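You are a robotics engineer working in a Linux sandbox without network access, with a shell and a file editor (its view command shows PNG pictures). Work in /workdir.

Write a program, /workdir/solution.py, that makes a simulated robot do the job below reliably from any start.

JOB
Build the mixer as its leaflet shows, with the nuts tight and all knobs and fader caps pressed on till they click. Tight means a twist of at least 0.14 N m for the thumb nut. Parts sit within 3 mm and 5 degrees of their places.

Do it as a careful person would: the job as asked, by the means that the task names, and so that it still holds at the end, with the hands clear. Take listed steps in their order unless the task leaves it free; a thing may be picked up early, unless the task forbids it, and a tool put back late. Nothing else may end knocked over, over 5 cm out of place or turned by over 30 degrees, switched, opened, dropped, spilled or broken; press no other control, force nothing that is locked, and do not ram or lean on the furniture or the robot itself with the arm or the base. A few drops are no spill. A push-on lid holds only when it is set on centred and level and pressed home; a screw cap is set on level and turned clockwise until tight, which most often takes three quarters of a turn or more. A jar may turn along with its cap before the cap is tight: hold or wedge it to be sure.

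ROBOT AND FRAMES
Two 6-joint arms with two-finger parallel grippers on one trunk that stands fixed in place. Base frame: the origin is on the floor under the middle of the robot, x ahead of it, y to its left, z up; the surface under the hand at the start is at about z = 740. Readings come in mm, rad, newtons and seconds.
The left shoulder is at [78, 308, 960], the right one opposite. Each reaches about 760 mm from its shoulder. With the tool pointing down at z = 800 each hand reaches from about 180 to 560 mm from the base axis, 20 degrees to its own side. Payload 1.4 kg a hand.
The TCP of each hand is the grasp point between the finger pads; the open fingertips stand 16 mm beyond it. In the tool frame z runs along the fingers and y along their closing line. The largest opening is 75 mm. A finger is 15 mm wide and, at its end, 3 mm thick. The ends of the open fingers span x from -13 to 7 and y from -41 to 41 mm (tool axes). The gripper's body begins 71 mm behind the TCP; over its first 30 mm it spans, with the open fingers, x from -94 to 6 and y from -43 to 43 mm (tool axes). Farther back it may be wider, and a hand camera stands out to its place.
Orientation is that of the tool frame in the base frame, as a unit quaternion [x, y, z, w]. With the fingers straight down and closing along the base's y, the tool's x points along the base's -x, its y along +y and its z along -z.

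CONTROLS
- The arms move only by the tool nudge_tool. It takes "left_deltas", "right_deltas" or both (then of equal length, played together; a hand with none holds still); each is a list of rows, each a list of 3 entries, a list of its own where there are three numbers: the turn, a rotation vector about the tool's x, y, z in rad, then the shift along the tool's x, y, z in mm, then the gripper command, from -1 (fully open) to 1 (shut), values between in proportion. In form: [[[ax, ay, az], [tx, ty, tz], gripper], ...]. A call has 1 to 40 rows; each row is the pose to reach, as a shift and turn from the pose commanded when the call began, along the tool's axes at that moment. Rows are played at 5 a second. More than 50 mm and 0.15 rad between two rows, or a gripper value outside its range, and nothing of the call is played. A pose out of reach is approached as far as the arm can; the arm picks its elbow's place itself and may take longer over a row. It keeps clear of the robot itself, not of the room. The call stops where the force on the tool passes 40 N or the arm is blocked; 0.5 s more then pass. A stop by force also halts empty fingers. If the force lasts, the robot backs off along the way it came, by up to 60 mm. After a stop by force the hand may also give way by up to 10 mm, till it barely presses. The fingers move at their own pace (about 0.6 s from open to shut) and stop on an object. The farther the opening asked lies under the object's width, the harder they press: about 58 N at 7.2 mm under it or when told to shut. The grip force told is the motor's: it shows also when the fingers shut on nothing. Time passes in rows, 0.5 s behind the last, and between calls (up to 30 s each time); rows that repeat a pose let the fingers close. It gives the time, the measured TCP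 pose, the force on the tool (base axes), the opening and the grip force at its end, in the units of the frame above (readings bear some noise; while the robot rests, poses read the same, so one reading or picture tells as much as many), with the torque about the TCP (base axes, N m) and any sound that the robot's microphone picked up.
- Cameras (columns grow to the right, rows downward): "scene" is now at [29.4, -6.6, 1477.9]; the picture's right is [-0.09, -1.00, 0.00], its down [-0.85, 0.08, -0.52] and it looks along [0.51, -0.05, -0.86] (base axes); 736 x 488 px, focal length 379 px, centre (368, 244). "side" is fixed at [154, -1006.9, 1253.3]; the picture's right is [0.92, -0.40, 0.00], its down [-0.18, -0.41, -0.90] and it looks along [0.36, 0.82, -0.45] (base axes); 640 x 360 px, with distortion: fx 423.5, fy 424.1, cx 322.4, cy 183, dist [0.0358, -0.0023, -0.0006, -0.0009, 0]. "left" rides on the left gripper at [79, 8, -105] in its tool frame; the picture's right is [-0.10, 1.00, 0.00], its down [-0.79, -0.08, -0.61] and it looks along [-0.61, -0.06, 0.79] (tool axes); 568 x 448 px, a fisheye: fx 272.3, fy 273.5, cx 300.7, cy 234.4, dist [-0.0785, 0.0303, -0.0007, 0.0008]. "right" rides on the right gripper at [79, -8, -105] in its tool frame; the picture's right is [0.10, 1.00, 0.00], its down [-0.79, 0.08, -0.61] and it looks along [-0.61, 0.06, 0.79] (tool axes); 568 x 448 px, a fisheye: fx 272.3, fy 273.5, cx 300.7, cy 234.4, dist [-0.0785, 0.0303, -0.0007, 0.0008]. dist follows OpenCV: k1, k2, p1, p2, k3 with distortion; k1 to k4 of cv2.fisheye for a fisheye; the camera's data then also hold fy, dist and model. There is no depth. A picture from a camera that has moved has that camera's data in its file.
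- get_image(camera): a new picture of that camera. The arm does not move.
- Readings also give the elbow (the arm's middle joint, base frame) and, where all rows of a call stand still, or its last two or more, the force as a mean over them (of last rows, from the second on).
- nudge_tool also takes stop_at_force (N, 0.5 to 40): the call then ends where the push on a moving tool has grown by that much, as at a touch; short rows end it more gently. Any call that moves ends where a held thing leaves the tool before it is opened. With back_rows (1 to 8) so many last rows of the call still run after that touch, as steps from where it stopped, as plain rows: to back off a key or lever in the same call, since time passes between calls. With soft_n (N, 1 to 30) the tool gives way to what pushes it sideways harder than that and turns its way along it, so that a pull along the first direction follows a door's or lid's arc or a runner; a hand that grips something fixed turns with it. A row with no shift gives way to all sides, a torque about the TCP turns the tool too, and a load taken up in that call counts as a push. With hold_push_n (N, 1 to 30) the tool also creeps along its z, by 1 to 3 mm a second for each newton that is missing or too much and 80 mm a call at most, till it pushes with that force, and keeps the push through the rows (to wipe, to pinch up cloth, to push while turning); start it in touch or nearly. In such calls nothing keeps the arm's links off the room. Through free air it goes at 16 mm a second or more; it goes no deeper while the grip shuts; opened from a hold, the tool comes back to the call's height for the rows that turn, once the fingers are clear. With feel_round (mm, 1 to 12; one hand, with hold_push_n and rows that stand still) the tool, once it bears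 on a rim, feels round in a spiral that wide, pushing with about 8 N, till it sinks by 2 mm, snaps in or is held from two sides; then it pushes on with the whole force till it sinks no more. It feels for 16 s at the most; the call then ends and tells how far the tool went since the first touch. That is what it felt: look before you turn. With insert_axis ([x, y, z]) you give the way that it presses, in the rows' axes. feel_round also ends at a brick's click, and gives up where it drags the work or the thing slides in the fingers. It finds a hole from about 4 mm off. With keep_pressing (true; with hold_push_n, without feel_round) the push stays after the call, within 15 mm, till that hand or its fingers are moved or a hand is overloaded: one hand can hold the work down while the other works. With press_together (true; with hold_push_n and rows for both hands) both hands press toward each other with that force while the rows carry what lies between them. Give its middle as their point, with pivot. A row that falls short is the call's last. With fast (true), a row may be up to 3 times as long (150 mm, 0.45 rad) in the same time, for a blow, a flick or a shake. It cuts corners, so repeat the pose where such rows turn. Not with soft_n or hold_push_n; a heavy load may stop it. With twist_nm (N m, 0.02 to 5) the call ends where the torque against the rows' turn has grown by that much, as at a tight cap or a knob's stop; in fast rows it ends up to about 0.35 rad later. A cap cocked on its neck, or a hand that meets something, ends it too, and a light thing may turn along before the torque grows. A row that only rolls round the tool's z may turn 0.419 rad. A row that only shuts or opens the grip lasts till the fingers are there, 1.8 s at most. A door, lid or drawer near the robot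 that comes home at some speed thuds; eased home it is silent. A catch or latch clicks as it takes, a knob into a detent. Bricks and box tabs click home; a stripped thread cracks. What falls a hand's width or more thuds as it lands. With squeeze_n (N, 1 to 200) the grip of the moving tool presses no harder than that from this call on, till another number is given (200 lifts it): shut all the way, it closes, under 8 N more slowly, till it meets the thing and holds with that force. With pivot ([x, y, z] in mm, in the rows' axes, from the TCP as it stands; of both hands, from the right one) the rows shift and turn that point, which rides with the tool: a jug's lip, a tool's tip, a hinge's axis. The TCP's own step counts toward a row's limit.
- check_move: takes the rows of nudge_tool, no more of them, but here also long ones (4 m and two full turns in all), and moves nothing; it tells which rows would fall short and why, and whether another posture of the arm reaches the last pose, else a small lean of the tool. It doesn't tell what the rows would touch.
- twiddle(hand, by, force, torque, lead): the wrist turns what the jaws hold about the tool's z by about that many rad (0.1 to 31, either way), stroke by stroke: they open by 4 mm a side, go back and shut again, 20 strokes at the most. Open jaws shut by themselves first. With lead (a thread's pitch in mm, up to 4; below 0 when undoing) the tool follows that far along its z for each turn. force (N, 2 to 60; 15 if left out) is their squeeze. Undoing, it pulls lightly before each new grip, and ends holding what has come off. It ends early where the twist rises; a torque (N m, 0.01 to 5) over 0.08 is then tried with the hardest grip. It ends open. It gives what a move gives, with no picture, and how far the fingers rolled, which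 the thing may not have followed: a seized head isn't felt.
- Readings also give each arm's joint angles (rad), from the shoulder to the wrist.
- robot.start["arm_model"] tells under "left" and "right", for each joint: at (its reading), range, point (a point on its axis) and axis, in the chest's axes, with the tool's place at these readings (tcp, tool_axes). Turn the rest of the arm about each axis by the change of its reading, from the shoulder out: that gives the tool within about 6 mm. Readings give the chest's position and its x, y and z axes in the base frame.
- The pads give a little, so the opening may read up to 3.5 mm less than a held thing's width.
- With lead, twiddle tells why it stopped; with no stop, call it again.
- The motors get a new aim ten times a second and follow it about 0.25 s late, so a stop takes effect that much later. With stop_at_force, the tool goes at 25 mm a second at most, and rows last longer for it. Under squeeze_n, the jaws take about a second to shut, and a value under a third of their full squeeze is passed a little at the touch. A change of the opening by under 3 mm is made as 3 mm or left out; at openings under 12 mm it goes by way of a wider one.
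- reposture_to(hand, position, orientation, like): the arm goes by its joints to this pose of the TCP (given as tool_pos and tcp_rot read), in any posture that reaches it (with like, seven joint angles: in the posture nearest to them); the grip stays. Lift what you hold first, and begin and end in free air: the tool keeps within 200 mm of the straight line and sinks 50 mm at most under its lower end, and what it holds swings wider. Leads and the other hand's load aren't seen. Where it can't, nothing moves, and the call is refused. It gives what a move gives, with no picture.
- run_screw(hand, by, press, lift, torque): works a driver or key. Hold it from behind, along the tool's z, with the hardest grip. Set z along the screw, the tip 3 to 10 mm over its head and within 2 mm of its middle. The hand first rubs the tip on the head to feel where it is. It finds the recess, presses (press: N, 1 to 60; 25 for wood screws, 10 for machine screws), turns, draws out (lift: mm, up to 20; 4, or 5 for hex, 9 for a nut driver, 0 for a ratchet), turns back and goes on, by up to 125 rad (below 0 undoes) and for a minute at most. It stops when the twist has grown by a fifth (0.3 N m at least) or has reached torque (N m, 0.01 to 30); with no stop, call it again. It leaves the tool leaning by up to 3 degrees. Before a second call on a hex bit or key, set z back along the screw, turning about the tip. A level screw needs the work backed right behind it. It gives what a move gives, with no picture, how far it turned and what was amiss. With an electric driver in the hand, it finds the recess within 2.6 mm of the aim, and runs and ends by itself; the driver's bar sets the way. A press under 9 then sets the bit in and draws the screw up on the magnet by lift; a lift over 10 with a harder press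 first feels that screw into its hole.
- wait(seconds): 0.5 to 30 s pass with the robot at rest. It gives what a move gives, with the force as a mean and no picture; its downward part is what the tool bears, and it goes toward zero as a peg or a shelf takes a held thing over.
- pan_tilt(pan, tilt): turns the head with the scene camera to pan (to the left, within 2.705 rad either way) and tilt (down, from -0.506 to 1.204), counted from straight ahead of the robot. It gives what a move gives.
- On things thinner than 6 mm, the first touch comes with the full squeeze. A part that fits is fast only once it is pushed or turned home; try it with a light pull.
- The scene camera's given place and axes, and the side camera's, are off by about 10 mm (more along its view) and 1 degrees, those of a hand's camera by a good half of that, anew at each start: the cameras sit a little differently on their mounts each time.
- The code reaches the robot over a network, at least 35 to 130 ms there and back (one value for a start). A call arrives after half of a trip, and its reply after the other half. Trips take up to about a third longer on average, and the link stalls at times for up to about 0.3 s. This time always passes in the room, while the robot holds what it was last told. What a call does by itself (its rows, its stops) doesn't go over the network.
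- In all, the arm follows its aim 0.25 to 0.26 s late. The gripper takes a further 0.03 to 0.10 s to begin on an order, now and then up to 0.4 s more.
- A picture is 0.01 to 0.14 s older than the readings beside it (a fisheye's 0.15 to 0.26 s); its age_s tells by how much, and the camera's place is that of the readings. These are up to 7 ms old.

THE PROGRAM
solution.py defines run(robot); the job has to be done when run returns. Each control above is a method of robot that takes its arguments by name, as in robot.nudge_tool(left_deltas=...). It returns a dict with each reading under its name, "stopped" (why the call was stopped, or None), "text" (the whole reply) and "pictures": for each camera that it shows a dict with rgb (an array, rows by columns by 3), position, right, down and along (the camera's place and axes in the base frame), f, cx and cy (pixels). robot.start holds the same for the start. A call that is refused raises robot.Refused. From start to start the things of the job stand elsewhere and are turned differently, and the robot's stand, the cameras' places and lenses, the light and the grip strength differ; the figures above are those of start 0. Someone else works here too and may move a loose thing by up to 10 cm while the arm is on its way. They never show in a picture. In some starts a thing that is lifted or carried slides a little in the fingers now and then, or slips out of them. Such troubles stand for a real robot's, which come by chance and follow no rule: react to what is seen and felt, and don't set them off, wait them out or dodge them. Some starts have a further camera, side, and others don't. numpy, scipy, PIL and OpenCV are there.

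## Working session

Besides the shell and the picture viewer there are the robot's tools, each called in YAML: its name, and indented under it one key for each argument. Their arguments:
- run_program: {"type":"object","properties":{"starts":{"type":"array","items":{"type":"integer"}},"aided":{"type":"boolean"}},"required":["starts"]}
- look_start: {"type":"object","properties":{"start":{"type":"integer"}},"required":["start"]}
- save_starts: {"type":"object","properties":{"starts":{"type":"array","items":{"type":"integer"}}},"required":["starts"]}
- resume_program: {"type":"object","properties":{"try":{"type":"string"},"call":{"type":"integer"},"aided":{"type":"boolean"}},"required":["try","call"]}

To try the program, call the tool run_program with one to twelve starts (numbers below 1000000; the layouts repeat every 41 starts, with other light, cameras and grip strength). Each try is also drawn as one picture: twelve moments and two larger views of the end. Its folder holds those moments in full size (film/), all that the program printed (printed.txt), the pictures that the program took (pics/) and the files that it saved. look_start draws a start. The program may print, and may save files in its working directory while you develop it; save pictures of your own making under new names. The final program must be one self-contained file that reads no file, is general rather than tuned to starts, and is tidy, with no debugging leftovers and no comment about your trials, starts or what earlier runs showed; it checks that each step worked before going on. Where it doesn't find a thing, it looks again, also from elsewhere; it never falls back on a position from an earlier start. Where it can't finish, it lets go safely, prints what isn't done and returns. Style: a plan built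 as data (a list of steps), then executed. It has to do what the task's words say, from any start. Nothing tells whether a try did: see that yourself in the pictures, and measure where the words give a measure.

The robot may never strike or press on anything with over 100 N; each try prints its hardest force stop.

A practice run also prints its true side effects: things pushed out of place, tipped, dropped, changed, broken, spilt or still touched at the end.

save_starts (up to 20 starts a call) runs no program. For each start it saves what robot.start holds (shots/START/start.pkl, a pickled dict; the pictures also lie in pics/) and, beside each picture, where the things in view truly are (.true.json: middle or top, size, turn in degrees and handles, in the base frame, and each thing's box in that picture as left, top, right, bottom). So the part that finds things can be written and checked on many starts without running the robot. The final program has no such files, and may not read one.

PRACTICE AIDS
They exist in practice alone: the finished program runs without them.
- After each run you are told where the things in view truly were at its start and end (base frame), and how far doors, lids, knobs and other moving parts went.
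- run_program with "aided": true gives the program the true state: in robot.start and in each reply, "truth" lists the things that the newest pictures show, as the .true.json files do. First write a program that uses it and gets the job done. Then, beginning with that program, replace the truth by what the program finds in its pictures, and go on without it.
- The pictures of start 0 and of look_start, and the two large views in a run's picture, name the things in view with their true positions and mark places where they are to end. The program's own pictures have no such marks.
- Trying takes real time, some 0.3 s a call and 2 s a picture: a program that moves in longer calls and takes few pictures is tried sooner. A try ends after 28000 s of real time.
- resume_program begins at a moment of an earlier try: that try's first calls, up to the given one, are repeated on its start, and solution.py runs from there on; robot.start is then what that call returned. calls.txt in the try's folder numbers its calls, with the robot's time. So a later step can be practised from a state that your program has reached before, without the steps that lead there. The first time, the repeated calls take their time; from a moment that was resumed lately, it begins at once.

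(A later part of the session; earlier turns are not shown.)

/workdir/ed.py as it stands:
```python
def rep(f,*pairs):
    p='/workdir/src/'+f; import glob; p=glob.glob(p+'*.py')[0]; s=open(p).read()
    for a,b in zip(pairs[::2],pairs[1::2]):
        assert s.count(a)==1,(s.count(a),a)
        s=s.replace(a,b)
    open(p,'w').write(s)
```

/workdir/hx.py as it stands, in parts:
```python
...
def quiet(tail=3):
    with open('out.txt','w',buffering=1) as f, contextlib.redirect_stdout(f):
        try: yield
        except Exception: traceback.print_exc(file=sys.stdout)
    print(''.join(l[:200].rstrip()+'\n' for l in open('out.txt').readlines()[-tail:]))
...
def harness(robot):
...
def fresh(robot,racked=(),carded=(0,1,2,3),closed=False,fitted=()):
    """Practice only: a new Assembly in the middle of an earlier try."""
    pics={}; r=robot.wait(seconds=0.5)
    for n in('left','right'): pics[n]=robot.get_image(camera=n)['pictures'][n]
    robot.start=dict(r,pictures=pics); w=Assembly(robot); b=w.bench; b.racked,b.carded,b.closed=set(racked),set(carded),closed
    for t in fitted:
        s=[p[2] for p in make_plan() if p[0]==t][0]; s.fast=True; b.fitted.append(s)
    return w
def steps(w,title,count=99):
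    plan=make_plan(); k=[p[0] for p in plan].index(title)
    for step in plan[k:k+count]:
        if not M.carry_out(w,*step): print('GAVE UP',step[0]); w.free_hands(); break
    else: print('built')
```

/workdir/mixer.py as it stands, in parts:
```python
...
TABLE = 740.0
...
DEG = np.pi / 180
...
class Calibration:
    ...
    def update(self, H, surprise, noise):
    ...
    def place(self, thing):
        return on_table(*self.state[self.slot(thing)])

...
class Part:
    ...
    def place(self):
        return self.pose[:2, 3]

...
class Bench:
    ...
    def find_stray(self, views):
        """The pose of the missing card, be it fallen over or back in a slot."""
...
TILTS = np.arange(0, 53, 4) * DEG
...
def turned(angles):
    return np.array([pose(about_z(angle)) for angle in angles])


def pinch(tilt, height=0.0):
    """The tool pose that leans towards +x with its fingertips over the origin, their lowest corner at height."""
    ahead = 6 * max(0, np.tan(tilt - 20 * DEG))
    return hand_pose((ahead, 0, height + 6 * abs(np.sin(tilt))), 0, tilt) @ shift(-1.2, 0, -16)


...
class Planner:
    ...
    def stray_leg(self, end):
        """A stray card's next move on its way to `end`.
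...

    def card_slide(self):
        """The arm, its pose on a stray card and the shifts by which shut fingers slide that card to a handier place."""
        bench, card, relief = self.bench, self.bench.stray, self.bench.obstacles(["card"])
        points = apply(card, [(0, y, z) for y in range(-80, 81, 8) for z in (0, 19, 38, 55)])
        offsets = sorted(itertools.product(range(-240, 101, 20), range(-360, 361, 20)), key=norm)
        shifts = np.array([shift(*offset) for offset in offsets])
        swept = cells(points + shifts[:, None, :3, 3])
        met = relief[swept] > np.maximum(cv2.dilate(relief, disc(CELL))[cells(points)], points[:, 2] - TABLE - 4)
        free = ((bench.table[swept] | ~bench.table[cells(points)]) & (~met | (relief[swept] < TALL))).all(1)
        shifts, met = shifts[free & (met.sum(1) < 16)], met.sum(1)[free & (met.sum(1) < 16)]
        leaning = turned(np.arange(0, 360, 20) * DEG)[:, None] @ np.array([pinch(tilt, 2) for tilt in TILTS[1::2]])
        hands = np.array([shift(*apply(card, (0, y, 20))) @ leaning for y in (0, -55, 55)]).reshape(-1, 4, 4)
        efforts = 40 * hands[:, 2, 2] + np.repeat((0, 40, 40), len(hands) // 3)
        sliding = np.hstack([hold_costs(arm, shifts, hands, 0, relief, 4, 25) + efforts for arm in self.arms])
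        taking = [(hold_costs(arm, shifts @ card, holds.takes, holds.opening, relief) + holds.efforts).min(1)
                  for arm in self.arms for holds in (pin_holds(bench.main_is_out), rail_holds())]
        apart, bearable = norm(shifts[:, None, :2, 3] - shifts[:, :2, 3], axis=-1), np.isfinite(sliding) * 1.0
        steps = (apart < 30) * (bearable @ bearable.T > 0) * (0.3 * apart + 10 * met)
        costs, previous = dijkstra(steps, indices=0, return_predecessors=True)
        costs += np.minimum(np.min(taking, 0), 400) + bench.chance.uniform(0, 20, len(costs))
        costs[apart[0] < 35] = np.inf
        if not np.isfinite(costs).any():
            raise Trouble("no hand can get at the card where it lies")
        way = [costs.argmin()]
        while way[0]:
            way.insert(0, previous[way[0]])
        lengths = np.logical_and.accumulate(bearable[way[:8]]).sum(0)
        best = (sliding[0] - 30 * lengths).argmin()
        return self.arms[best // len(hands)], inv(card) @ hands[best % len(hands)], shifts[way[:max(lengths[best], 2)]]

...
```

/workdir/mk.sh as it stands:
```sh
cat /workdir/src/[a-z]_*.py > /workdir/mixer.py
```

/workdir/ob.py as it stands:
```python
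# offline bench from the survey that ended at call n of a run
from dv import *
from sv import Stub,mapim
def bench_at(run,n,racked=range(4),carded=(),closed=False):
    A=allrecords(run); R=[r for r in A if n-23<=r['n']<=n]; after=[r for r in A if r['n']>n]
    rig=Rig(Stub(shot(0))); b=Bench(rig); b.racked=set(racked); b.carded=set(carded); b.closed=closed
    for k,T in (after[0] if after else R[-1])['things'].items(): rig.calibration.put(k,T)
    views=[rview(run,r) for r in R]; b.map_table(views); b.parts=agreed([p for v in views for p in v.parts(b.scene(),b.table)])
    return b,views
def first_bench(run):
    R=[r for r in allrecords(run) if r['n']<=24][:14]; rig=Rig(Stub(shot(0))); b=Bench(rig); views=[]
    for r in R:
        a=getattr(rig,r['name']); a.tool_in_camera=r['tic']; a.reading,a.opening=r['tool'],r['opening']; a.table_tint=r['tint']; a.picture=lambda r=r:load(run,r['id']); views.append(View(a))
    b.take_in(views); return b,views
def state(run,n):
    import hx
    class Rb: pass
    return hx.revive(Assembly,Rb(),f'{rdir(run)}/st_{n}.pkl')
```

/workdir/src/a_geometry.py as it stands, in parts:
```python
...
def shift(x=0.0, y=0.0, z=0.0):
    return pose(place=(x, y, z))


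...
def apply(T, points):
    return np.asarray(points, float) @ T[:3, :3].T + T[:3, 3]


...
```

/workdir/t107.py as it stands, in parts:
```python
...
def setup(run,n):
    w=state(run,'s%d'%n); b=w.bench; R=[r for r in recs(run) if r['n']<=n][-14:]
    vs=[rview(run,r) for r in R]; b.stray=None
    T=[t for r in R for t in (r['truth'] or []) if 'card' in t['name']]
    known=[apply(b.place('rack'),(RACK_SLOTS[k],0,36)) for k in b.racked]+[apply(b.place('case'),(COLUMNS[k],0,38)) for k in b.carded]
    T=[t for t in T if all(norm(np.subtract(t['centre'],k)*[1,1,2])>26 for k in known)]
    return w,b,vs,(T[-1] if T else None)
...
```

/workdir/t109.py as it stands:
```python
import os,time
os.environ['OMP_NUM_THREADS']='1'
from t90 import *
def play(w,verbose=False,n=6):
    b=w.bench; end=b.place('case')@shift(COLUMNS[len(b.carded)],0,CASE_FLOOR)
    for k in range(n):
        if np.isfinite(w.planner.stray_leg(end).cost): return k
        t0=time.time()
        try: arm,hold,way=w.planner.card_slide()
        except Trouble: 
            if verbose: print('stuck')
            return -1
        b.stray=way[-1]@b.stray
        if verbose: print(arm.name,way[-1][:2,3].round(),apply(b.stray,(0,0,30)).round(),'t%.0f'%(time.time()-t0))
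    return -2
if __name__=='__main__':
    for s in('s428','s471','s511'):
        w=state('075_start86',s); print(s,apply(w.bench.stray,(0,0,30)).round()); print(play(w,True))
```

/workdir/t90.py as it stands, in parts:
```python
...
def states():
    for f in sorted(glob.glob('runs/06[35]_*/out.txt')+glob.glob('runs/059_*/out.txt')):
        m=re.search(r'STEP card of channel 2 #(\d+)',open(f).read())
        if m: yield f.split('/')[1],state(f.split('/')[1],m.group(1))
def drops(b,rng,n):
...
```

```bash
cd /workdir && cat > t110.py <<'E'
from t90 import *
w=state('075_start86',sys.argv[1]); b=w.bench
got={}
def tr(frame,ev,arg):
    if ev=='return' and frame.f_code.co_name=='card_slide': got.update(frame.f_locals)
sys.setprofile(tr)
try: w.planner.card_slide()
except Trouble: pass
sys.setprofile(None)
S=got['shifts'][:,:2,3]; T=np.isfinite(np.min(got['taking'],0)); B=got['bearable'].any(1); C=got['costs']; m=got['met']
for x in range(100,-241,-20):
    row=''
    for y in range(360,-361,-20):
        k=np.nonzero((S==(x,y)).all(1))[0]
        row+=' .' if not len(k) else ('@' if x==y==0 else '*' if m[k[0]] else ' ')+' bTX'[int(B[k[0]])+2*int(T[k[0]])].replace(' ','_')
    print('%4d'%x,row)
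E
python t110.py s471; python t110.py s428
```

```text
 100  T T*b*b . . . . . . . . .*_*_*_ _ _ _ _ _ _ _ _ _ _ _ _ _ T T T X X X X X
  80  X X*X*X . . . . . . . . . .*b*b*b _ _ _ _ _ _ _ _ _ _ _ _ X X X X X X X X
  60  X X*X*X . . . . . . . . . . .*b*b*b b _ _ _ _ _ _ _ b b b b X X X X X X X
  40  X X*X*X . . . . . . . . . . . .*b*b b _ _ _ _ b b b b b b b b X X X X X X
  20  X X*X*X . . . . . . . . . . . .*b*b b b b _ _ _ b b b b b b b X X X X X X
   0  X X*X*X . . . . . . . . . . . .*b*b@b b b _ _ _ _ b b b b X X X*X*X X X X
 -20  X X*X*X . . . . . . . . . . . . .*b*b*b*b*b*b*_*_*_*b*b*b*X*X*X*X*X*X X X
 -40  X X*X*X*X . . . . . . . . . . . . . . . . . . . . . . .*b*b*X*X*X*X*X*X X
 -60  X*X*X*X*X*X . . . . . . . . . . . . . . . . . . . . . . . .*b*X*X*X*X*X*X
 -80 *X*X*X*X*X*X*X . . . . . . . . . . . . . . . . . . . . . . . .*X*X*X*X*X*X
-100  X*X*X*X*X*X*X*X . . . . . . . . . . . . . . . . . . . . . . . .*X*X*X*X*X
-120  X X*X*X*X*X*X*X*X*X*X .*X . . . . . . . . . . . . . . . . . . . . .*X*X*X
-140  X X X*X*X*X*X*X*X*X*X*X*X*X*X . . . . . . . . . . . . . . . . . . .*X*X*X
-160  X X X X*X*X*X*X*X*X*X*X*X*X*X . . . . . . . . . . . . . . . . . . .*X*X*X
-180  X X X X X*X*X*X*X*X*X*X*X*X*X . . . . . . . . . . . . . . . . . . .*X*X*X
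-200  . . . . . . . . . . . . . . . . . . . . . . . . . . . . . . . . . . . . .
-220  . . . . . . . . . . . . . . . . . . . . . . . . . . . . . . . . . . . . .
-240  . . . . . . . . . . . . . . . . . . . . . . . . . . . . . . . . . . . . .
 100  b b b b b b b*b*b*b*b*b*b b b b b b b b _ _ _ _ _ _ b b b b b b b b b b b
  80  b b b b*b*b*b*b*b*b*b*b*b*b*b*b*b b b b _ _ b b b b b b b b b b b b b b b
  60  X X X X*X*X*b*b*b . . .*b*b*b*b*b b b b b b b b b b b b b X X X X X X X X
  40  X X X X X*X*b*b . . . . . .*b*b*b*b b b b b b b b b X X X X X X X X X X X
  20  X X X X X*X*X*b . . . . .*X*b*b*b b b b b b b X X X X X b b X X X X X X X
   0  X X X X X*X*X*X . . . . .*b*b*b*b b@b b b b b b b b b b b b X X X X X X X
 -20  X X X X X*X*X*X*X . . . . . .*b*b*b*b*b*b*b*b*b*b*b*b*b*b*b*X*X X X X X X
 -40  X X X X*X*X*X*X . . . . . . . .*b*b .*b*b*b*b*b*X*X*b*b*b*X*X*X*X X X X X
 -60  X X X X*X*X*X . . . . . . . . . . . . . . . .*b*X*X*b*b . .*X*X*X X X X X
 -80  X X X X X*X*X . . . . . . . . . . . . . . . . .*X*X*b*b . . . .*X*X*X*X*X
-100  X X X X X X*X*X*X*X*X*X*X*b . . . . . . . . . . .*X*X*b . . . .*X*X*X*X*X
-120  X X X*X*X*X*X*X*X*X*X*X*X*b*b*b*b . . . . . . . . . . . . . . . .*X*X*X*X
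-140  X X X X*X*X*X*X*X*X*X*X*X*X*b*b*b . . . . . . . . . . . . . . . .*X*X*X*X
-160  X X X X X*X*X*X X X X X X X*X*X*b . . . . . . . . . . . . . . . .*X*X*X*X
-180  . . . . . . . . . . . . . . . . . . . . . . . . . . . . . . . . . . . . .
-200  . . . . . . . . . . . . . . . . . . . . . . . . . . . . . . . . . . . . .
-220  . . . . . . . . . . . . . . . . . . . . . . . . . . . . . . . . . . . . .
-240  . . . . . . . . . . . . . . . . . . . . . . . . . . . . . . . . . . . . .
```

```bash
cd /workdir && python - <<'E'
from ed import rep
rep('g','''        leaning = turned(np.arange(0, 360, 20) * DEG)[:, None] @ np.array([pinch(tilt, 2) for tilt in TILTS[1::2]])
''','''        leaning = np.array([pinch(tilt * DEG, 2) for tilt in (10, 25, 36, 44, 50, 56, 62)])
        leaning = turned(np.arange(0, 360, 20) * DEG)[:, None] @ leaning
''')
E
sh mk.sh; python t110.py s471 | head -9; python t109.py; cat > t111.py <<'E'
from t109 import *
from multiprocessing import Pool
def one(k):
    name,w=list(states())[k]; rng=np.random.default_rng(k); b=w.bench; b.racked-={1}; out=[]
    for p in b.parts: p.lie=0
    for T in drops(b,rng,40):
        if apply(T,(0,0,24))[2]-TABLE<9 and len(out)<10:
            b.stray=T; r=play(w); out.append(r if r>=0 else (r,*apply(T,(0,0,30))[:2].round()))
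    return name,b.place('case')[:2,3].round(),out
if __name__=='__main__':
    with Pool(2) as p:
        for r in p.imap(one,range(len(list(states())))): print(*r,flush=True)
E
timeout 560 python t111.py | sed 's/np.float64//g'
```

```text
 100  X T*b*b . . . . . . . . .*b*_*_ _ _ _ _ _ _ _ _ _ _ _ _ _ T T X X X X X X
  80  X X*X*X . . . . . . . . . .*b*b*b _ _ _ _ _ _ _ _ _ _ b _ X X X X X X X X
  60  X X*X*X . . . . . . . . . . .*b*b*b b _ _ _ _ _ _ _ b b b b X X X X X X X
  40  X X*X*X . . . . . . . . . . . .*b*b b _ _ _ _ b b b b b b b b X X X X X X
  20  X X*X*X . . . . . . . . . . . .*b*b b b b _ _ _ b b b b b b b X X X X X X
   0  X X*X*X . . . . . . . . . . . .*b*b@b b b _ b _ _ b b b b X X X*X*X X X X
 -20  X X*X*X . . . . . . . . . . . . .*b*b*b*b*b*b*_*_*_*b*b*b*X*X*X*X*X*X X X
 -40  X X*X*X*X . . . . . . . . . . . . . . . . . . . . . . .*b*b*X*X*X*X*X*X X
 -60  X*X*X*X*X*X . . . . . . . . . . . . . . . . . . . . . . . .*b*X*X*X*X*X*X
s428 [639. 114. 767.]
left [  20. -100.] [659.  14. 767.] t3
right [  0. -80.] [659. -66. 767.] t3
right [ 0. 40.] [659. -26. 767.] t3
right [  0. -40.] [659. -66. 767.] t3
right [ 0. 60.] [659.  -6. 767.] t3
right [  0. -40.] [659. -46. 767.] t3
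-2
s471 [655. 114. 748.]
left [  0. -20.] [655.  94. 748.] t2
left [ 0. 20.] [655. 114. 748.] t2
left [  0. -20.] [655.  94. 748.] t2
left [ 0. 20.] [655. 114. 748.] t2
left [40.  0.] [695. 114. 748.] t2
left [-20.   0.] [675. 114. 748.] t3
-2
s511 [711.  95. 746.]
stuck
-1
059_start85 [429.  44.] [0, 0, 0, 0, 0, 0, 0]
059_start86 [488.  -2.] []
059_start87 [440.  12.] [(-2, (618.0), (177.0)), 0, 0, 0, 0, 0]
059_start88 [414.   2.] [0, 0]
059_start89 [432.  -1.] [0, 0, 0]
059_start90 [403.   4.] [0, 0, 0, 0, 0, 0]
059_start92 [426.  -3.] [0, 0]
059_start93 [427. -26.] []
063_start100 [431.   2.] [0, 0, 0]
063_start101 [431.   3.] [0, 0]
063_start102 [415.   3.] [0, 0]
063_start103 [440.   9.] [0, 0, 0]
063_start94 [415. -18.] []
063_start95 [429.  -6.] []
063_start96 [442.  -2.] [0]
063_start97 [418.   5.] [0, 0, 0, 0, 0]
065_start27 [415. -60.] [0]
065_start30 [440. -40.] [0, (-1, (703.0), (72.0))]
```

```bash
cd /workdir && cat > t112.py <<'E'
from t109 import *
for run,s in(('068_start30','s25'),('068_start30','s106'),('071_start30','s25'),('075_start84','s308'),('075_start84','s339'),('075_start87','s491'),('075_start88','s330'),('075_start87','s287'),('075_start87','s417')):
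    w=state(run,s); b=w.bench
    try: arm,hold,way=w.planner.card_slide(); print(run,s,apply(b.stray,(0,0,30)).round(),arm.name,way[:,:2,3].tolist())
    except Trouble as e: print(run,s,e)
for run,s in(('075_start83','s270'),('075_start84','s444'),('075_start85','s384')):
    import t107
    w,b,vs,t=t107.setup(run,int(s[1:])); b.stray=b.find_stray(vs); m=w.planner.stray_leg(b.place('case')@shift(COLUMNS[len(b.carded)],0,CASE_FLOOR)); print(run,m.cost,m.arm.name,m.opening,m.rest is None, apply(m.take,(1.2,0,12.5)).round())
E
python t112.py; grep -n "DROPPED" runs/075_start8[345]/out.txt
```

```text
068_start30 s25 [602.  81. 768.] left [[0.0, 0.0], [20.0, -20.0], [40.0, -20.0]]
068_start30 s106 [615.  77. 746.] left [[0.0, 0.0], [20.0, -20.0]]
071_start30 s25 [618.  84. 748.] left [[0.0, 0.0], [20.0, -20.0]]
075_start84 s308 [558.  80. 777.] left [[0.0, 0.0], [20.0, 0.0], [40.0, -20.0]]
075_start84 s339 [568.  96. 749.] left [[0.0, 0.0], [0.0, 20.0], [20.0, 40.0]]
075_start87 s491 [586.  50. 769.] left [[0.0, 0.0], [20.0, -20.0]]
075_start88 s330 [554. 112. 774.] left [[0.0, 0.0], [20.0, 20.0], [20.0, 40.0]]
075_start87 s287 [631. 381. 784.] left [[0.0, 0.0], [0.0, 20.0], [0.0, 40.0]]
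075_start87 s417 [609. 298. 780.] left [[0.0, 0.0], [-20.0, 0.0], [-40.0, 0.0]]
075_start83 192.5050051816133 left 15 False [ 0. 14. 53.]
075_start84 210.6084699045199 right 15 False [ 0. 14. 53.]
075_start85 18.64520495062461 left 22 True [ -0. -18.  27.]
runs/075_start83/out.txt:39:DROPPED 0 #139 [506. 439. 845.]
runs/075_start83/out.txt:81:DROPPED 1 #197 [509. 361. 865.]
runs/075_start83/out.txt:121:DROPPED 2 #247 [449.  79. 867.]
runs/075_start84/out.txt:46:DROPPED 0 #184 [566. 387. 843.]
runs/075_start84/out.txt:102:DROPPED 1 #285 [491. 110. 869.]
runs/075_start84/out.txt:181:DROPPED 2 #421 [466.  39. 867.]
runs/075_start85/out.txt:84:DROPPED 0 #257 [580. 442. 845.]
runs/075_start85/out.txt:138:DROPPED 1 #361 [426.  81. 867.]
```

```bash
cd /workdir && python - <<'E'
from ed import rep
rep('g','''        costs[apart[0] < 35] = np.inf
''','''        costs += np.where(apart[0] < 35, np.inf, 0.7 * np.maximum(80 - apart[0], 0))
''','sliding[0] - 30 * lengths','sliding[0] - 100 * lengths')
E
sh mk.sh; python t112.py | head -9; cat > solution.py <<'E'
import sys; sys.path.insert(0,'/workdir')
from hx import *
def run(robot):
  with quiet(1):
    steps(fresh(harness(robot),[2],[0,1]),'card of channel 3',1)
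E
```

```text
068_start30 s25 [602.  81. 768.] right [[0.0, 0.0], [0.0, -20.0], [0.0, -40.0], [0.0, -60.0], [20.0, -80.0]]
068_start30 s106 [615.  77. 746.] left [[0.0, 0.0], [20.0, -20.0]]
071_start30 s25 [618.  84. 748.] left [[0.0, 0.0], [20.0, -20.0]]
075_start84 s308 [558.  80. 777.] left [[0.0, 0.0], [20.0, 0.0], [40.0, 0.0], [60.0, 0.0], [80.0, -20.0]]
075_start84 s339 [568.  96. 749.] left [[0.0, 0.0], [20.0, -20.0], [20.0, -40.0], [20.0, -60.0]]
075_start87 s491 [586.  50. 769.] left [[0.0, 0.0], [0.0, -20.0], [0.0, -40.0], [0.0, -60.0], [20.0, -80.0]]
075_start88 s330 [554. 112. 774.] left [[0.0, 0.0], [20.0, -20.0], [40.0, -40.0], [60.0, -60.0]]
075_start87 s287 [631. 381. 784.] left [[0.0, 0.0], [0.0, 20.0], [-20.0, 40.0], [-40.0, 40.0], [-60.0, 60.0]]
075_start87 s417 [609. 298. 780.] left [[0.0, 0.0], [20.0, 20.0], [0.0, 40.0], [-20.0, 60.0], [-20.0, 80.0]]
```

resume_program:
  try: "075_start83"
  call: 247
  aided: true

```text
start 83: the program ran to its end; ended at 520 s after 64 calls; force stops 0; side effects: none; picture: runs/076_start83/film.png
truly, at the start (base frame, mm): mixer case middle [572.0, 108.0, 770.0], turned -79.0 degrees; channel card middle [529.0, 442.0, 776.0], turned -90.0 degrees; channel card middle [528.0, 310.0, 776.0], turned -90.0 degrees; channel card middle [528.0, 398.0, 776.0], turned -90.0 degrees; main card middle [528.0, 354.0, 776.0], turned -90.0 degrees; faceplate middle [541.0, -284.0, 758.0], turned -98.0 degrees; thumb nut middle [703.0, 504.0, 746.0], turned -38.0 degrees; thumb nut middle [343.0, 424.0, 746.0], turned 132.0 degrees; thumb nut middle [374.0, 194.0, 746.0], turned -152.0 degrees; thumb nut middle [337.0, -208.0, 746.0], turned -106.0 degrees; red knob middle [327.0, 269.0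, 749.0], turned 23.0 degrees; red knob middle [419.0, 278.0, 749.0], turned -171.0 degrees; red knob middle [378.0, -21.0, 749.0], turned 4.0 degrees; blue knob middle [557.0, 506.0, 749.0], turned -95.0 degrees; blue knob middle [590.0, -108.0, 749.0], turned -139.0 degrees; blue knob middle [388.0, 361.0, 749.0], turned 122.0 degrees
truly, at the end (base frame, mm): mixer case middle [408.0, 19.0, 770.0], turned -87.0 degrees; channel card middle [405.0, 88.0, 778.0], turned -87.0 degrees; channel card middle [410.0, -4.0, 778.0], turned -87.0 degrees; channel card middle [407.0, 42.0, 778.0], turned -87.0 degrees; main card middle [528.0, 353.0, 776.0], turned -90.0 degrees; faceplate middle [541.0, -284.0, 758.0], turned -98.0 degrees; thumb nut middle [703.0, 504.0, 746.0], turned -38.0 degrees; thumb nut middle [343.0, 424.0, 746.0], turned 132.0 degrees; thumb nut middle [367.0, 297.0, 746.0], turned -136.0 degrees; thumb nut middle [337.0, -208.0, 746.0], turned -106.0 degrees; red knob middle [327.0, 269.0, 749.0], turned 23.0 degrees; red knob middle [419.0, 278.0, 749.0], turned -171.0 degrees; red knob middle [323.0, -321.0, 749.0], turned -41.0 degrees; blue knob middle [557.0, 506.0, 749.0], turned -95.0 degrees; blue knob middle [381.0, -262.0, 749.0], turned -153.0 degrees; blue knob middle [388.0, 361.0, 749.0], turned 122.0 degrees
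built
```

resume_program:
  try: "075_start84"
  call: 421
  aided: true

```text
start 84: the program ran to its end; ended at 821 s after 72 calls; force stops 0; side effects: none; picture: runs/077_start84/film.png
truly, at the start (base frame, mm): mixer case middle [616.0, 30.0, 770.0], turned -90.0 degrees; channel card middle [590.0, 401.0, 776.0], turned -85.0 degrees; channel card middle [602.0, 269.0, 776.0], turned -85.0 degrees; channel card middle [594.0, 357.0, 776.0], turned -85.0 degrees; main card middle [598.0, 313.0, 776.0], turned -85.0 degrees; faceplate middle [634.0, -312.0, 758.0], turned -179.0 degrees; thumb nut middle [468.0, 405.0, 746.0], turned 22.0 degrees; thumb nut middle [656.0, 504.0, 746.0], turned 34.0 degrees; thumb nut middle [424.0, -67.0, 746.0], turned -30.0 degrees; thumb nut middle [439.0, 58.0, 746.0], turned 177.0 degrees; red knob middle [477.0, 143.0, 749.0], turned 27.0 degrees; red knob middle [416.0, 12.0, 749.0], turned 112.0 degrees; red knob middle [516.0, -194.0, 749.0], turned -85.0 degrees; blue knob middle [433.0, 236.0, 749.0], turned 107.0 degrees; blue knob middle [448.0, -121.0, 749.0], turned 39.0 degrees; blue knob middle [459.0, 329.0, 749.0], turned 70.0 degrees
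truly, at the end (base frame, mm): mixer case middle [442.0, 14.0, 770.0], turned -86.0 degrees; channel card middle [438.0, 83.0, 778.0], turned -86.0 degrees; channel card middle [444.0, -9.0, 778.0], turned -86.0 degrees; channel card middle [441.0, 37.0, 778.0], turned -86.0 degrees; main card middle [598.0, 313.0, 776.0], turned -85.0 degrees; faceplate middle [634.0, -312.0, 758.0], turned -179.0 degrees; thumb nut middle [468.0, 405.0, 746.0], turned 21.0 degrees; thumb nut middle [656.0, 504.0, 746.0], turned 34.0 degrees; thumb nut middle [371.0, -238.0, 746.0], turned -50.0 degrees; thumb nut middle [369.0, 316.0, 746.0], turned -154.0 degrees; red knob middle [372.0, 198.0, 749.0], turned 87.0 degrees; red knob middle [371.0, -178.0, 749.0], turned 81.0 degrees; red knob middle [516.0, -194.0, 749.0], turned -85.0 degrees; blue knob middle [433.0, 236.0, 749.0], turned 107.0 degrees; blue knob middle [430.0, -176.0, 749.0], turned 25.0 degrees; blue knob middle [459.0, 329.0, 749.0], turned 70.0 degrees
built
```

```bash
cd /workdir && cat runs/070_start96/solution.py; cat runs/069_start96/solution.py; grep -n "stand_up\|RAISED\|TRUTH\|examine" runs/070_start96/out.txt | cut -c1-150 | head -60; cat src/i_parts.py
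```

```text
import sys; sys.path.insert(0,'/workdir')
from hx import *
def run(robot):
  with quiet(1):
    robot=harness(robot); w=revive(Assembly,robot,'/workdir/runs/069_start96/st_end.pkl')
    for x in w.rig.arms: x.read(robot.start)
    for p in list(w.bench.parts):
        try: print('PART',short(p),'%.1f'%p.weight); print('  ->',w.stand_up(p))
        except w.rig.setbacks as e: print('TROUBLE',e); w.free_hands()
    w.free_hands(); w.bench.survey(); keep(w,'end'); print('END',robot.n)
import sys; sys.path.insert(0,'/workdir')
from hx import *
def lie_over(w,part):
    """Practice only: lays a part one quarter turn further over, by dead reckoning."""
    t,spot=w.planner.righting(part,part.lie+1); print('TOPPLE',short(part),part.lie,t.cost,short(spot))
    if t.cost>250: return None
    w.park(w.rig.other(t.arm))
    if part.lie==0: w.look_for(t.arm,part,part.pose@t.take,t.opening)
    else: t.arm.travel(t.arm.within_reach(shift(z=45)@part.pose@t.take),t.opening)
    R=(spot@t.leave@inv(t.take))[:3,:3]@rotation([0,part.lie*90*DEG,0])
    w.take(part,t); w.set_down(t.arm,spot); new=w.bench.parts[-1]; new.lie=part.lie+1
    new.pose=on_table(*spot[:2,3],np.arctan2(R[1,2],R[0,2]) if new.lie==1 else np.arctan2(R[1,1],R[0,1])-np.pi/2)
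    return new,t.arm
def photos(w,arm,part,rng,n=5):
    out=part.place-ARM_BASE[:2]*[1,arm.side]; k=0
    for _ in range(40):
        T=on_table(*part.place+rng.normal(0,4,2),np.arctan2(out[1],out[0])+rng.uniform(-1.5,1.5))@shift(z=45)@pinch(rng.choice([-30,0,0,12,24,32,44])*DEG,4)
        if ease(T,arm.side)>0 and arm.room_aside(T)>35 and clearance(T,30,w.bench.obstacles())>8:
            arm.travel(T,30); View(arm); print('PHOTO',w.rig.robot.n,part.kind,part.lie,*part.place.round(1),round(yaw_of(part.pose)/DEG)); k+=1
            if k==n: break
def run(robot):
  with quiet(1):
    robot=harness(robot); w=Assembly(robot); w.bench.survey(); rng=np.random.default_rng(int(robot.start['left_tool_pos'][0]*10))
    for kind in ('nut','red','cap','black','yellow','blue','nut','cap'):
        try:
            ps=[p for p in w.bench.parts if p.kind==kind and not p.lie and p.weight>.5]
            p=min(ps,key=lambda p:w.planner.righting(p,1)[0].cost)
            for stage in range(2):
                r=lie_over(w,p)
                if r is None: break
                p,arm=r; photos(w,arm,p,rng,4 if stage==0 else 3)
                if stage==0 and rng.random()<.4: break
        except w.rig.setbacks as e: print('TROUBLE',kind,e); w.free_hands()
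    w.free_hands(); print('FINAL',[(p.kind,p.lie,*p.place.round()) for p in w.bench.parts]); w.bench.survey(); keep(w,'end'); print('END',robot.n)
2:[0-6] examine cap(415,191) -> 
3:[0-6] stand_up cap(415,191) -> False
6:[6-12] examine RAISED Trouble('the nut part is not where it was')
7:[6-12] stand_up RAISED Trouble('the nut part is not where it was')
11:[16-22] examine cap(421,-303) lie2 yaw98 -> 
14:[37-43] examine cap(400,-65) -> 
15:[16-43] stand_up cap(415,-303) lie2 yaw99 -> True
18:[43-50] examine nut(405,288) lie2 yaw-0 -> 
19:[50-56] take RAISED Trouble('the left hand met something')
20:[43-56] stand_up RAISED Trouble('the left hand met something')
24:[60-66] examine nut(461,-176) lie1 yaw-165 -> 
27:[79-85] examine nut(372,-305) -> 
28:[60-85] stand_up nut(465,-175) lie1 yaw-165 -> True
31:[85-92] examine red(364,-1) -> 
32:[85-92] stand_up red(364,-1) -> False
35:[92-99] examine nut(467,-292) -> 
36:[92-99] stand_up nut(467,-292) -> False
39:[99-106] examine black(384,144) lie2 yaw0 -> 
42:[122-128] examine black(436,326) lie1 yaw-180 -> 
45:[143-149] examine black(376,104) lie2 yaw0 -> 
46:[149-155] take RAISED Trouble('the left hand met something')
47:[99-155] stand_up RAISED Trouble('the left hand met something')
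51:[159-165] examine red(375,-233) lie1 yaw76 -> 
54:[178-184] examine red(422,-423) -> 
55:[159-184] stand_up red(370,-234) lie1 yaw75 -> True
58:[184-190] examine cap(378,-168) lie2 yaw149 -> 
61:[205-211] examine cap(460,-169) lie1 yaw26 -> 
64:[223-229] examine cap(446,-229) lie1 yaw5 -> 
67:[244-250] examine cap(415,-185) lie1 yaw-151 -> 
70:[265-271] examine cap(375,-230) lie2 yaw-115 -> 
73:[287-293] examine cap(413,-155) lie1 yaw31 -> 
76:[184-307] stand_up RAISED Trouble('the cap part cannot be stood up')
80:[308-314] examine blue(499,178) -> 
81:[308-314] stand_up blue(499,178) -> False
84:[314-320] examine blue(445,387) lie2 yaw-0 -> 
87:[338-344] examine blue(416,519) lie1 yaw27 -> 
90:[361-367] examine blue(399,493) lie1 yaw-131 -> 
93:[381-387] examine blue(463,339) lie2 yaw0 -> 
96:[404-410] examine blue(439,462) lie1 yaw-141 -> 
99:[425-431] examine blue(403,539) lie2 yaw0 -> 
102:[314-450] stand_up RAISED Trouble('the blue part cannot be stood up')
106:[451-457] examine red(407,413) -> 
107:[451-457] stand_up red(407,413) -> False
110:[457-463] examine blue(575,414) -> 
111:[457-463] stand_up blue(575,414) -> False
114:[463-470] examine yellow(378,-490) lie1 yaw33 -> 
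117:[486-492] examine yellow(457,-349) -> 
118:[463-492] stand_up yellow(371,-487) lie1 yaw32 -> True
# ---------------------------------------------------------------- nuts, knobs and caps

HANDOVER = shift(0, -68, PLATE_TOP)  # a free spot on the faceplate that both hands reach
# Where a part is tried on its pin, ahead and aside of where the camera puts the pin, likeliest first.
SEARCH = [(0, 0)] + sorted(((1.2 * (i + j % 2 / 2), 1.0 * j) for i in range(-3, 4) for j in range(-2, 3)),
                           key=lambda offset: np.hypot(offset[0], 1.4 * offset[1]))[:19]
NUT_FLATS = 17.35  # the most that the fingers read on a nut's flats
RUNNING_TWIST, FINAL_TWIST = 0.22, 0.3  # N m, at which a nut's strokes stop


class Assembly(Handling):
    """Puts the small parts on the closed mixer."""

    def fetch(self, seat):
        """Takes a part in a grip that suits its seat, by way of the hand-over spot if need be; gives the arm."""
        self.place_case()
        for part in [part for part in self.bench.parts if part.kind == LOOKALIKES.get(seat.kind)]:
            if all(other.kind != seat.kind for other in self.bench.parts):
                self.stand_up(part)
        for _ in range(6):
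            part, transfer = self.planner.fitting(seat)
            if np.isfinite(transfer.cost):
                self.pick(part, transfer)
                return transfer.arm
            spot = self.bench.place("case") @ HANDOVER
            options = [(part, self.planner.transfer(part, spot)) for part in self.bench.likely_parts(seat.kind)]
            part, transfer = min(options, key=lambda option: option[1].cost)
            if np.isfinite(transfer.cost):
                self.pick(part, transfer)
                self.set_down(transfer.arm, spot)
            else:
                self.draw_in(max((part for part, _ in options), key=lambda part: part.weight))
        raise Trouble(f"the {seat.kind} part is out of reach")

    def touch(self, arm, goal, case):
        """Lowers a hand through a goal until its part bears lightly on something, and takes a look."""
        arm.drop_to(shift(z=4) @ goal)
        for depth in (7, 13):
            arm.move(shift(z=-depth) @ goal, step=2.1, rest=2)
            if gap_between(goal, arm.pose)[5] > 2.5 - depth:
                break
        return self.look_past_part(arm, case, 8)

    def look_past_part(self, arm, case, slide):
        """A view from a hand that holds a part, the case's pose in it, and the part's pose in the case's frame."""
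        view = View(arm)
        seen = view.camera @ locate(view.picture, self.bench.model("case") + GROUND, inv(view.camera) @ case,
                                    (0.005, 0.005, 0.01, 2, 2, 1.5), [view.fingers, *view.held], slide, 0, 0, 1).pose
        return view, seen, inv(seen) @ view.tool @ arm.load.pose

    def thread(self, arm, seat):
        """Slips the part in a hand over its pin; gives the case's pose.

        A first touch beside the hole tells how high the part sits in the fingers, which the camera alone cannot.
        """
        case, pin = self.hover(arm, "case", seat.top, 12, 2.0), seat.top[:3, 3]
        across, make_up = (seat.top @ inv(arm.load.pose))[:3, 1] * [1, 1, 0], np.zeros(3)
        for _ in range(4):
            beside = case @ shift(*4.5 * across + make_up) @ seat.top
            view, seen, part = self.touch(arm, beside @ inv(arm.load.pose), case)
            astray = (part[:3, 3] - pin) @ across - 4.5
            make_up -= 0.65 * astray * across
            if abs(astray) < 1.8:
                break
        if abs(astray) > 1.8 or abs(part[2, 3] - pin[2]) > 7:
            raise Trouble(f"the {seat.kind} part does not meet its pin")
        sight = part[:3, 3] + 8 * UP - (inv(seen) @ view.camera)[:3, 3]
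        self.refit(view, "case", seen, inv(view.tool) @ seen @ shift(*sight * (pin[2] - part[2, 3]) / sight[2]) @ part)
        goal, levels = seat.top @ inv(arm.load.pose), [0.0]
        for ahead, aside in SEARCH:
            wanted = ahead * np.cross(across, UP) + aside * across
            off = self.touch(arm, case @ shift(*wanted + make_up) @ goal, case)[2][:3, 3] - pin
            if off[2] < np.median(levels) - (1.15 if seat.kind == "nut" else 4):
                if norm(off[:2]) < 3.5 and (seat.kind != "nut" or off[2] > -4.5):
                    return case
                break
            levels.append(off[2])
            make_up += 0.7 * np.clip(wanted - off, -2, 2) * [1, 1, 0]
        raise Trouble(f"the {seat.kind} part does not go over its pin")

    def height_on_pin(self, view, case, seat):
        """How far over its seat a picture shows a part, or None. case: the case's pose in the camera's frame."""
        home = case @ seat.home
        others = [view.fingers, (self.bench.model("case", without=seat) + GROUND, case)]
        fits = [Fit(view.picture, PART_MODELS[seat.kind], home, (0.005, 0.005, 0.02, 0.5, 0.5, 8), others,
                    home @ shift(z=z), (4, 3, 2, 2), 2.0) for z in (0, 3, 6)]
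        fit = max(fits, key=lambda fit: fit.quality)
        shown = fit.quality > 0.45 and view.is_coloured_like(seat.kind, fit.pose)
        return (inv(home) @ fit.pose)[2, 3] if shown else None

    def leave_on_pin(self, arm, seat):
        """Lets go of a part that is on its pin, and looks whether it has stayed there."""
        self.let_go(arm, arm.opening + 13, 85)
        self.bench.fitted.append(seat)
        if self.height_on_pin(*self.look_at_case(arm), seat) is None:
            if all(self.height_on_pin(*self.look_at_case(other, anew=True), seat) is None for other in self.rig.arms):
                self.bench.fitted.remove(seat)
                raise Trouble(f"the {seat.kind} part has not stayed on its pin")

    def press(self, arm, goal, clicks):
        """Presses down beyond a goal, harder and harder, until the count of clicks has grown."""
        for depth in range(8, 52, 4):
            if self.rig.clicks > clicks or arm.force[2] > 33 or gap_between(goal, arm.pose)[5] < -7:
                break
            if arm.move(shift(z=-depth) @ goal, step=2.1, rest=2)["stopped"]:
                break
        return self.rig.clicks > clicks

    def fit_knob(self, seat):
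        """Puts a knob or a fader cap on its pin and presses it on until it clicks."""
        if seat not in self.bench.fitted:
            arm = self.fetch(seat)
            clicks = self.rig.clicks
            case = self.thread(arm, seat)
            seat.fast = self.press(arm, case @ seat.home @ inv(arm.load.pose), clicks)
            self.leave_on_pin(arm, seat)
        if not seat.fast:
            top = seat.home @ shift(z=corners_of(PART_MODELS[seat.kind])[:, 2].max())
            arm, hold = self.planner.poke(top)
            self.park(self.rig.other(arm))
            goal = self.hover(arm, "case", top @ hold, 16, 1.0, 0) @ top @ hold
            seat.fast = self.press(arm, goal, self.rig.clicks)
            self.let_go(arm, 0)
        if not seat.fast:
            raise Trouble(f"the {seat.kind} part does not click")

    def seek_flats(self, arm):
        """Grips a nut anew until the fingers lie on flats of its knurl; held by corners, it rolls away at a touch."""
        load, relief = arm.load, self.bench.obstacles()
        for hand in arm.pose @ load.pose @ turned(np.array([15, -15, 30, -30, 8, -8]) * DEG) @ inv(load.pose):
            if arm.opening > NUT_FLATS and ease(hand, arm.side) > 0 and clearance(hand, 30, relief) > 0:
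                arm.load = None
                arm.grip(30)
                arm.settle(hand, 1.2, 1.5 * DEG, 3)
                self.close_on(arm, load)

    def play_on_stud(self, arm, case):
        """Tugs the nut in a hand to both sides, and gives how far it goes on the mixer."""
        arm.relax()
        start, places = arm.pose, []
        for side in SIGNS:
            arm.move(start @ shift(y=6.5 * side), step=3.4, rest=2)
            places.append(self.look_past_part(arm, case, 16)[2][:3, 3])
        arm.move(start @ shift(y=-1), step=4)
        return (places[1] - places[0]) @ (inv(case) @ start)[:3, 1]

    def fit_nut(self, seat):
        """Starts a thumb nut on its stud, runs it down and tightens it."""
        if seat not in self.bench.fitted:
            arm = self.fetch(seat)
            self.seek_flats(arm)
            case = self.thread(arm, seat)
            home = case @ seat.home
            poses = home @ shift(z=-2) @ turned(np.arange(0, -2.5, -0.13)) @ inv(home) @ arm.pose
            relief = self.bench.obstacles()
            relief[norm(GRID - home[:2, 3], axis=-1) < 16] = PLATE_TOP
            free = (ease(poses, arm.side) > 0) & (clearance(poses, arm.opening + 13, relief) > 0)
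            arm.move(*shift(z=-4) @ poses[:max(np.logical_and.accumulate(free).sum(), 1)], twist_nm=0.3)
            if self.play_on_stud(arm, case) > 2.5:
                raise Trouble("the nut has not caught on its stud")
            self.leave_on_pin(arm, seat)
        self.screw_down(seat)

    def turn_nut(self, arm, arc, first, torque):
        """One stroke along an arc of tool poses, from pose `first` on; gives its angle if the twist stopped it."""
        reached = int(np.argmin([norm(gap_between(arm.pose, T)[:3]) for T in arc]))
        back = arc[np.linspace(reached, first, abs(reached - first) + 1).round().astype(int)]
        self.rig.play({arm: [arm.aim] * 2 + [arm.aim_for(T) for T in (*back, arc[first])]}, 32)
        arm.settle(arc[first], 2, 3 * DEG, 3, known=True)
        arm.grip(0)
        if not 14 < arm.opening < 22:
            raise Trouble("the fingers missed the nut")
        start = arm.pose
        reply = self.rig.play({arm: [arm.aim_for(T) for T in (*arc[first:], arc[-1])]}, twist_nm=torque)
        return norm(gap_between(start, arm.pose)[:3]) if "torque grew" in (reply["stopped"] or "") else None

    def screw_down(self, seat):
        """Turns a nut stroke by stroke until the twist rises, and looks whether it is down.

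        A hand that meets something is stopped, too; a tight nut stops it at once, wherever the stroke begins.
        """
        arm, hold, angle = self.planner.stroke(seat)
        holds = seat.home @ shift(z=1.5) @ turned(np.linspace(0, -angle, int(angle / 0.135) + 2)) @ hold
        self.park(self.rig.other(arm))
        case = self.hover(arm, "case", holds[0], 22, 1.5, 32)
        arm.lower(case @ holds[0])
        checks, stops = [(0, RUNNING_TWIST), (0, FINAL_TWIST), (len(holds) // 3, FINAL_TWIST)], 0
        for _ in range(int(20 * np.pi / angle) + len(checks)):
            turn = self.turn_nut(arm, case @ holds, *checks[stops])
            stops = 0 if turn is None else stops + 1 if turn < 42 * DEG else 1
            if stops == len(checks):
                break
        self.let_go(arm, 32, 85)
        height = self.height_on_pin(*self.look_at_case(arm), seat)
        seat.fast = stops == len(checks) and height is not None and height < 2.5
        if not seat.fast:
            raise Trouble("the nut is not tight")

    def inspect(self):
        """Looks the finished mixer over with both hands and takes them out of the way."""
        unseen = list(self.bench.fitted)
        for arm in self.rig.arms:
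            view, case = self.look_at_case(arm, anew=True)
            heights = {seat: self.height_on_pin(view, case, seat) for seat in unseen}
            unseen = [seat for seat, height in heights.items() if height is None or height > 3.5]
            self.park(arm)
        if unseen:
            raise Trouble("not seen in place: " + ", ".join(seat.kind for seat in unseen))

    def free_hands(self):
        """Puts down whatever the hands hold and parks them."""
        for arm in self.rig.arms:
            if arm.load:
                self.put_back(arm)
            elif arm.pose[2, 3] < TABLE + CRUISE - 15:
                self.let_go(arm, max(arm.width, min(arm.opening + 13, FULL_OPENING)))
        for arm in self.rig.arms:
            self.park(arm)

    def give_up(self):
        """Frees the hands; what cannot be put back is lowered until it touches, and left there."""
        try:
            self.free_hands()
        except self.rig.setbacks:
            for arm in self.rig.arms:
                if arm.load:
                    arm.load = None
                    arm.move(shift(z=TABLE + 10 - arm.pose[2, 3]) @ arm.pose, step=4, stop_at_force=15)
                arm.grip(min(arm.opening + 13, FULL_OPENING))
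                arm.move(backed(arm.pose, 40), step=10)

    def put_back(self, arm):
        bench, load = self.bench, arm.load
        arm.relax()
        if load.kind == "card":
            self.rest_card(arm, self.planner.rest_for_card(arm))
        elif load.kind == "plate":
            now, place = levelled(arm.pose @ load.pose), bench.place("plate")
            height = OVER_CASE if now[2, 3] > TABLE + 8 else 0.0
            now[2, 3] = TABLE
            paths = [glide(now, place, turn) for turn in turns_between(now, place)]
            path = max(paths, key=lambda path: min(ease(path @ inv(load.pose), arm.side).min(), 0))
            self.carry_plate(arm, path, height)
            self.leave_plate(arm, place)
        else:
            arm.rise(95)
            self.set_down(arm, self.planner.spot_for(arm))
```

```bash
cd /workdir && cp runs/070_start96/solution.py solution.py
```

```text
(no output)
```

resume_program:
  try: "069_start96"
  call: 335
  aided: true

```text
start 96: the program ran to its end; ended at 1923 s after 636 calls; force stops 1, the hardest at 44 N; side effects: none; picture: runs/078_start96/film.png
truly, at the start (base frame, mm): mixer case middle [591.0, -18.0, 770.0], turned -89.0 degrees; channel card middle [602.0, 341.0, 776.0], turned -93.0 degrees; channel card middle [595.0, 210.0, 776.0], turned -93.0 degrees; channel card middle [600.0, 297.0, 776.0], turned -93.0 degrees; main card middle [597.0, 253.0, 776.0], turned -93.0 degrees; faceplate middle [661.0, -390.0, 758.0], turned -13.0 degrees; thumb nut middle [405.0, 239.0, 746.0], turned 139.0 degrees; thumb nut middle [427.0, 94.0, 746.0], turned 152.0 degrees; thumb nut middle [427.0, -247.0, 746.0], turned -167.0 degrees; thumb nut middle [464.0, -291.0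, 746.0], turned 12.0 degrees; red knob middle [398.0, 407.0, 749.0], turned -84.0 degrees; red knob middle [356.0, -1.0, 749.0], turned 70.0 degrees; red knob middle [464.0, -235.0, 749.0], turned 6.0 degrees; blue knob middle [568.0, 410.0, 749.0], turned 68.0 degrees; blue knob middle [472.0, 140.0, 749.0], turned -5.0 degrees; blue knob middle [486.0, 185.0, 749.0], turned -85.0 degrees
truly, at the end (base frame, mm): mixer case middle [591.0, -18.0, 770.0], turned -89.0 degrees; channel card middle [602.0, 341.0, 776.0], turned -93.0 degrees; channel card middle [595.0, 210.0, 776.0], turned -93.0 degrees; channel card middle [600.0, 297.0, 776.0], turned -93.0 degrees; main card middle [597.0, 253.0, 776.0], turned -93.0 degrees; faceplate middle [661.0, -390.0, 758.0], turned -13.0 degrees; thumb nut middle [446.0, 233.0, 746.0], turned 68.0 degrees; thumb nut middle [378.0, 19.0, 746.0], turned 160.0 degrees; thumb nut middle [378.0, -379.0, 746.0], turned 141.0 degrees; thumb nut middle [459.0, -295.0, 746.0], turned 11.0 degrees; red knob middle [397.0, 408.0, 749.0], turned -84.0 degrees; red knob middle [356.0, -1.0, 749.0], turned 70.0 degrees; red knob middle [365.0, -236.0, 749.0], turned -15.0 degrees; blue knob middle [568.0, 410.0, 749.0], turned 68.0 degrees; blue knob middle [361.0, 368.0, 749.0], turned 96.0 degrees; blue knob middle [491.0, 179.0, 749.0], turned -83.0 degrees
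END 636
```

```bash
cd /workdir && grep -n "stand_up\|RAISED\|TRUTH\|examine\|stopped" runs/078_start96/out.txt | cut -c1-150 | head -70
```

```text
2:[0-6] examine cap(414,191) -> 
3:[0-6] stand_up cap(414,191) -> False
6:[6-12] examine RAISED Trouble('the nut part is not where it was')
7:[6-12] stand_up RAISED Trouble('the nut part is not where it was')
11:[16-22] examine cap(421,-303) lie2 yaw-82 -> 
14:[37-43] examine cap(451,-233) lie1 yaw33 -> 
17:[59-65] examine cap(404,-441) lie1 yaw-5 -> 
20:[81-87] examine cap(418,-440) lie1 yaw-28 -> 
23:[103-109] examine cap(402,-337) lie1 yaw-17 -> 
26:[123-129] examine cap(420,-273) lie1 yaw15 -> 
29:[144-150] examine cap(495,-350) lie1 yaw-14 -> 
32:[167-173] examine cap(433,-426) lie1 yaw-15 -> 
35:[16-189] stand_up RAISED Trouble('the cap part cannot be stood up')
39:[190-196] examine nut(405,289) lie2 yaw0 -> 
40:    #200 stopped in row 4 (left hand): the force on the tool changed by as much as was asked; the commanded pose now lies on the row's line, as far
41:    #201 stopped in row 2 (left hand): the force on the tool passed its limit at 44 N (the readings are from after the stop); the commanded pose is
44:[210-217] examine nut(375,292) lie1 yaw-76 -> 
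47:[233-239] examine nut(456,234) -> 
48:[190-239] stand_up nut(409,288) lie2 yaw0 -> True
51:[239-246] examine nut(462,-176) lie1 yaw-166 -> 
54:[263-269] examine nut(387,-379) -> 
55:[239-269] stand_up nut(465,-175) lie1 yaw-166 -> True
58:[269-276] examine red(364,-1) -> 
59:[269-276] stand_up red(364,-1) -> False
62:[276-283] examine nut(467,-293) -> 
63:[276-283] stand_up nut(467,-293) -> False
66:[283-290] examine black(384,144) lie2 yaw0 -> 
69:[305-311] examine black(378,367) lie1 yaw118 -> 
72:[326-332] examine black(373,206) -> 
73:[283-332] stand_up black(389,139) lie2 yaw0 -> True
76:[332-339] examine red(375,-233) lie1 yaw76 -> 
77:[339-347] take RAISED Trouble('the left hand met something')
78:[332-347] stand_up RAISED Trouble('the left hand met something')
82:[351-357] examine cap(378,-169) lie2 yaw-31 -> 
85:[371-377] examine cap(366,-172) lie1 yaw37 -> 
88:[392-398] examine cap(373,-427) lie1 yaw-29 -> 
91:[414-420] examine cap(390,-169) lie1 yaw14 -> 
94:[436-442] examine cap(476,-183) lie1 yaw16 -> 
97:[456-462] examine cap(415,-80) lie1 yaw28 -> 
100:[475-481] examine cap(447,-199) lie1 yaw15 -> 
103:[495-501] examine cap(461,-185) lie1 yaw30 -> 
106:[351-517] stand_up RAISED Trouble('the cap part cannot be stood up')
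110:[518-524] examine blue(500,180) -> 
111:[518-524] stand_up blue(500,180) -> False
114:[524-530] examine blue(445,387) lie2 yaw-0 -> 
117:[544-550] examine blue(383,368) lie1 yaw133 -> 
120:[564-570] examine blue(373,372) -> 
121:[524-570] stand_up blue(453,388) lie2 yaw-0 -> True
124:[570-576] examine red(406,411) -> 
125:[570-576] stand_up red(406,411) -> False
128:[576-582] examine blue(576,414) -> 
129:[576-582] stand_up blue(576,414) -> False
132:[582-589] examine yellow(378,-490) lie1 yaw32 -> 
135:[604-610] examine yellow(457,-498) -> 
136:[582-610] stand_up yellow(370,-489) lie1 yaw31 -> True
```

```bash
cd /workdir && cat t98.py; python t98.py 078_start96
```

```text
from t91 import *
def exams(run):
    A=allrecords(run); out=[]
    for l in open(rdir(run)+'/out.txt'):
        m=re.match(r'\[(\d+)-(\d+)\] examine (\w+)\((-?\d+),(-?\d+)\)(?: lie(\d) yaw(-?\d+))?',l)
        if m: out.append(([r for r in A if int(m[1])<r['n']<=int(m[2])],m[3],int(m[6] or 0),on_table(float(m[4]),float(m[5]),float(m[7] or 0)*DEG),int(m[1])))
    return out
if __name__=='__main__':
    run=sys.argv[1]; ims=[]
    for rs,k,lie,T,n in exams(run):
        if len(sys.argv)>2 and str(n) not in sys.argv[2:]: continue
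        for r in rs:
            v=rview(run,r); im=crop(v,T,h=30,k=2,text=f'{k} {lie} #{n}')
            if lie==1:
                u=v.pixels_of(apply(T,[(0,0,8),(16,0,8)])); d=-(u[1]-u[0])*2; cv2.circle(im,(int(61+d[0]),int(61+d[1])),2,(0,255,0),-1)
            ims.append(im)
    sheet(ims,12)
```

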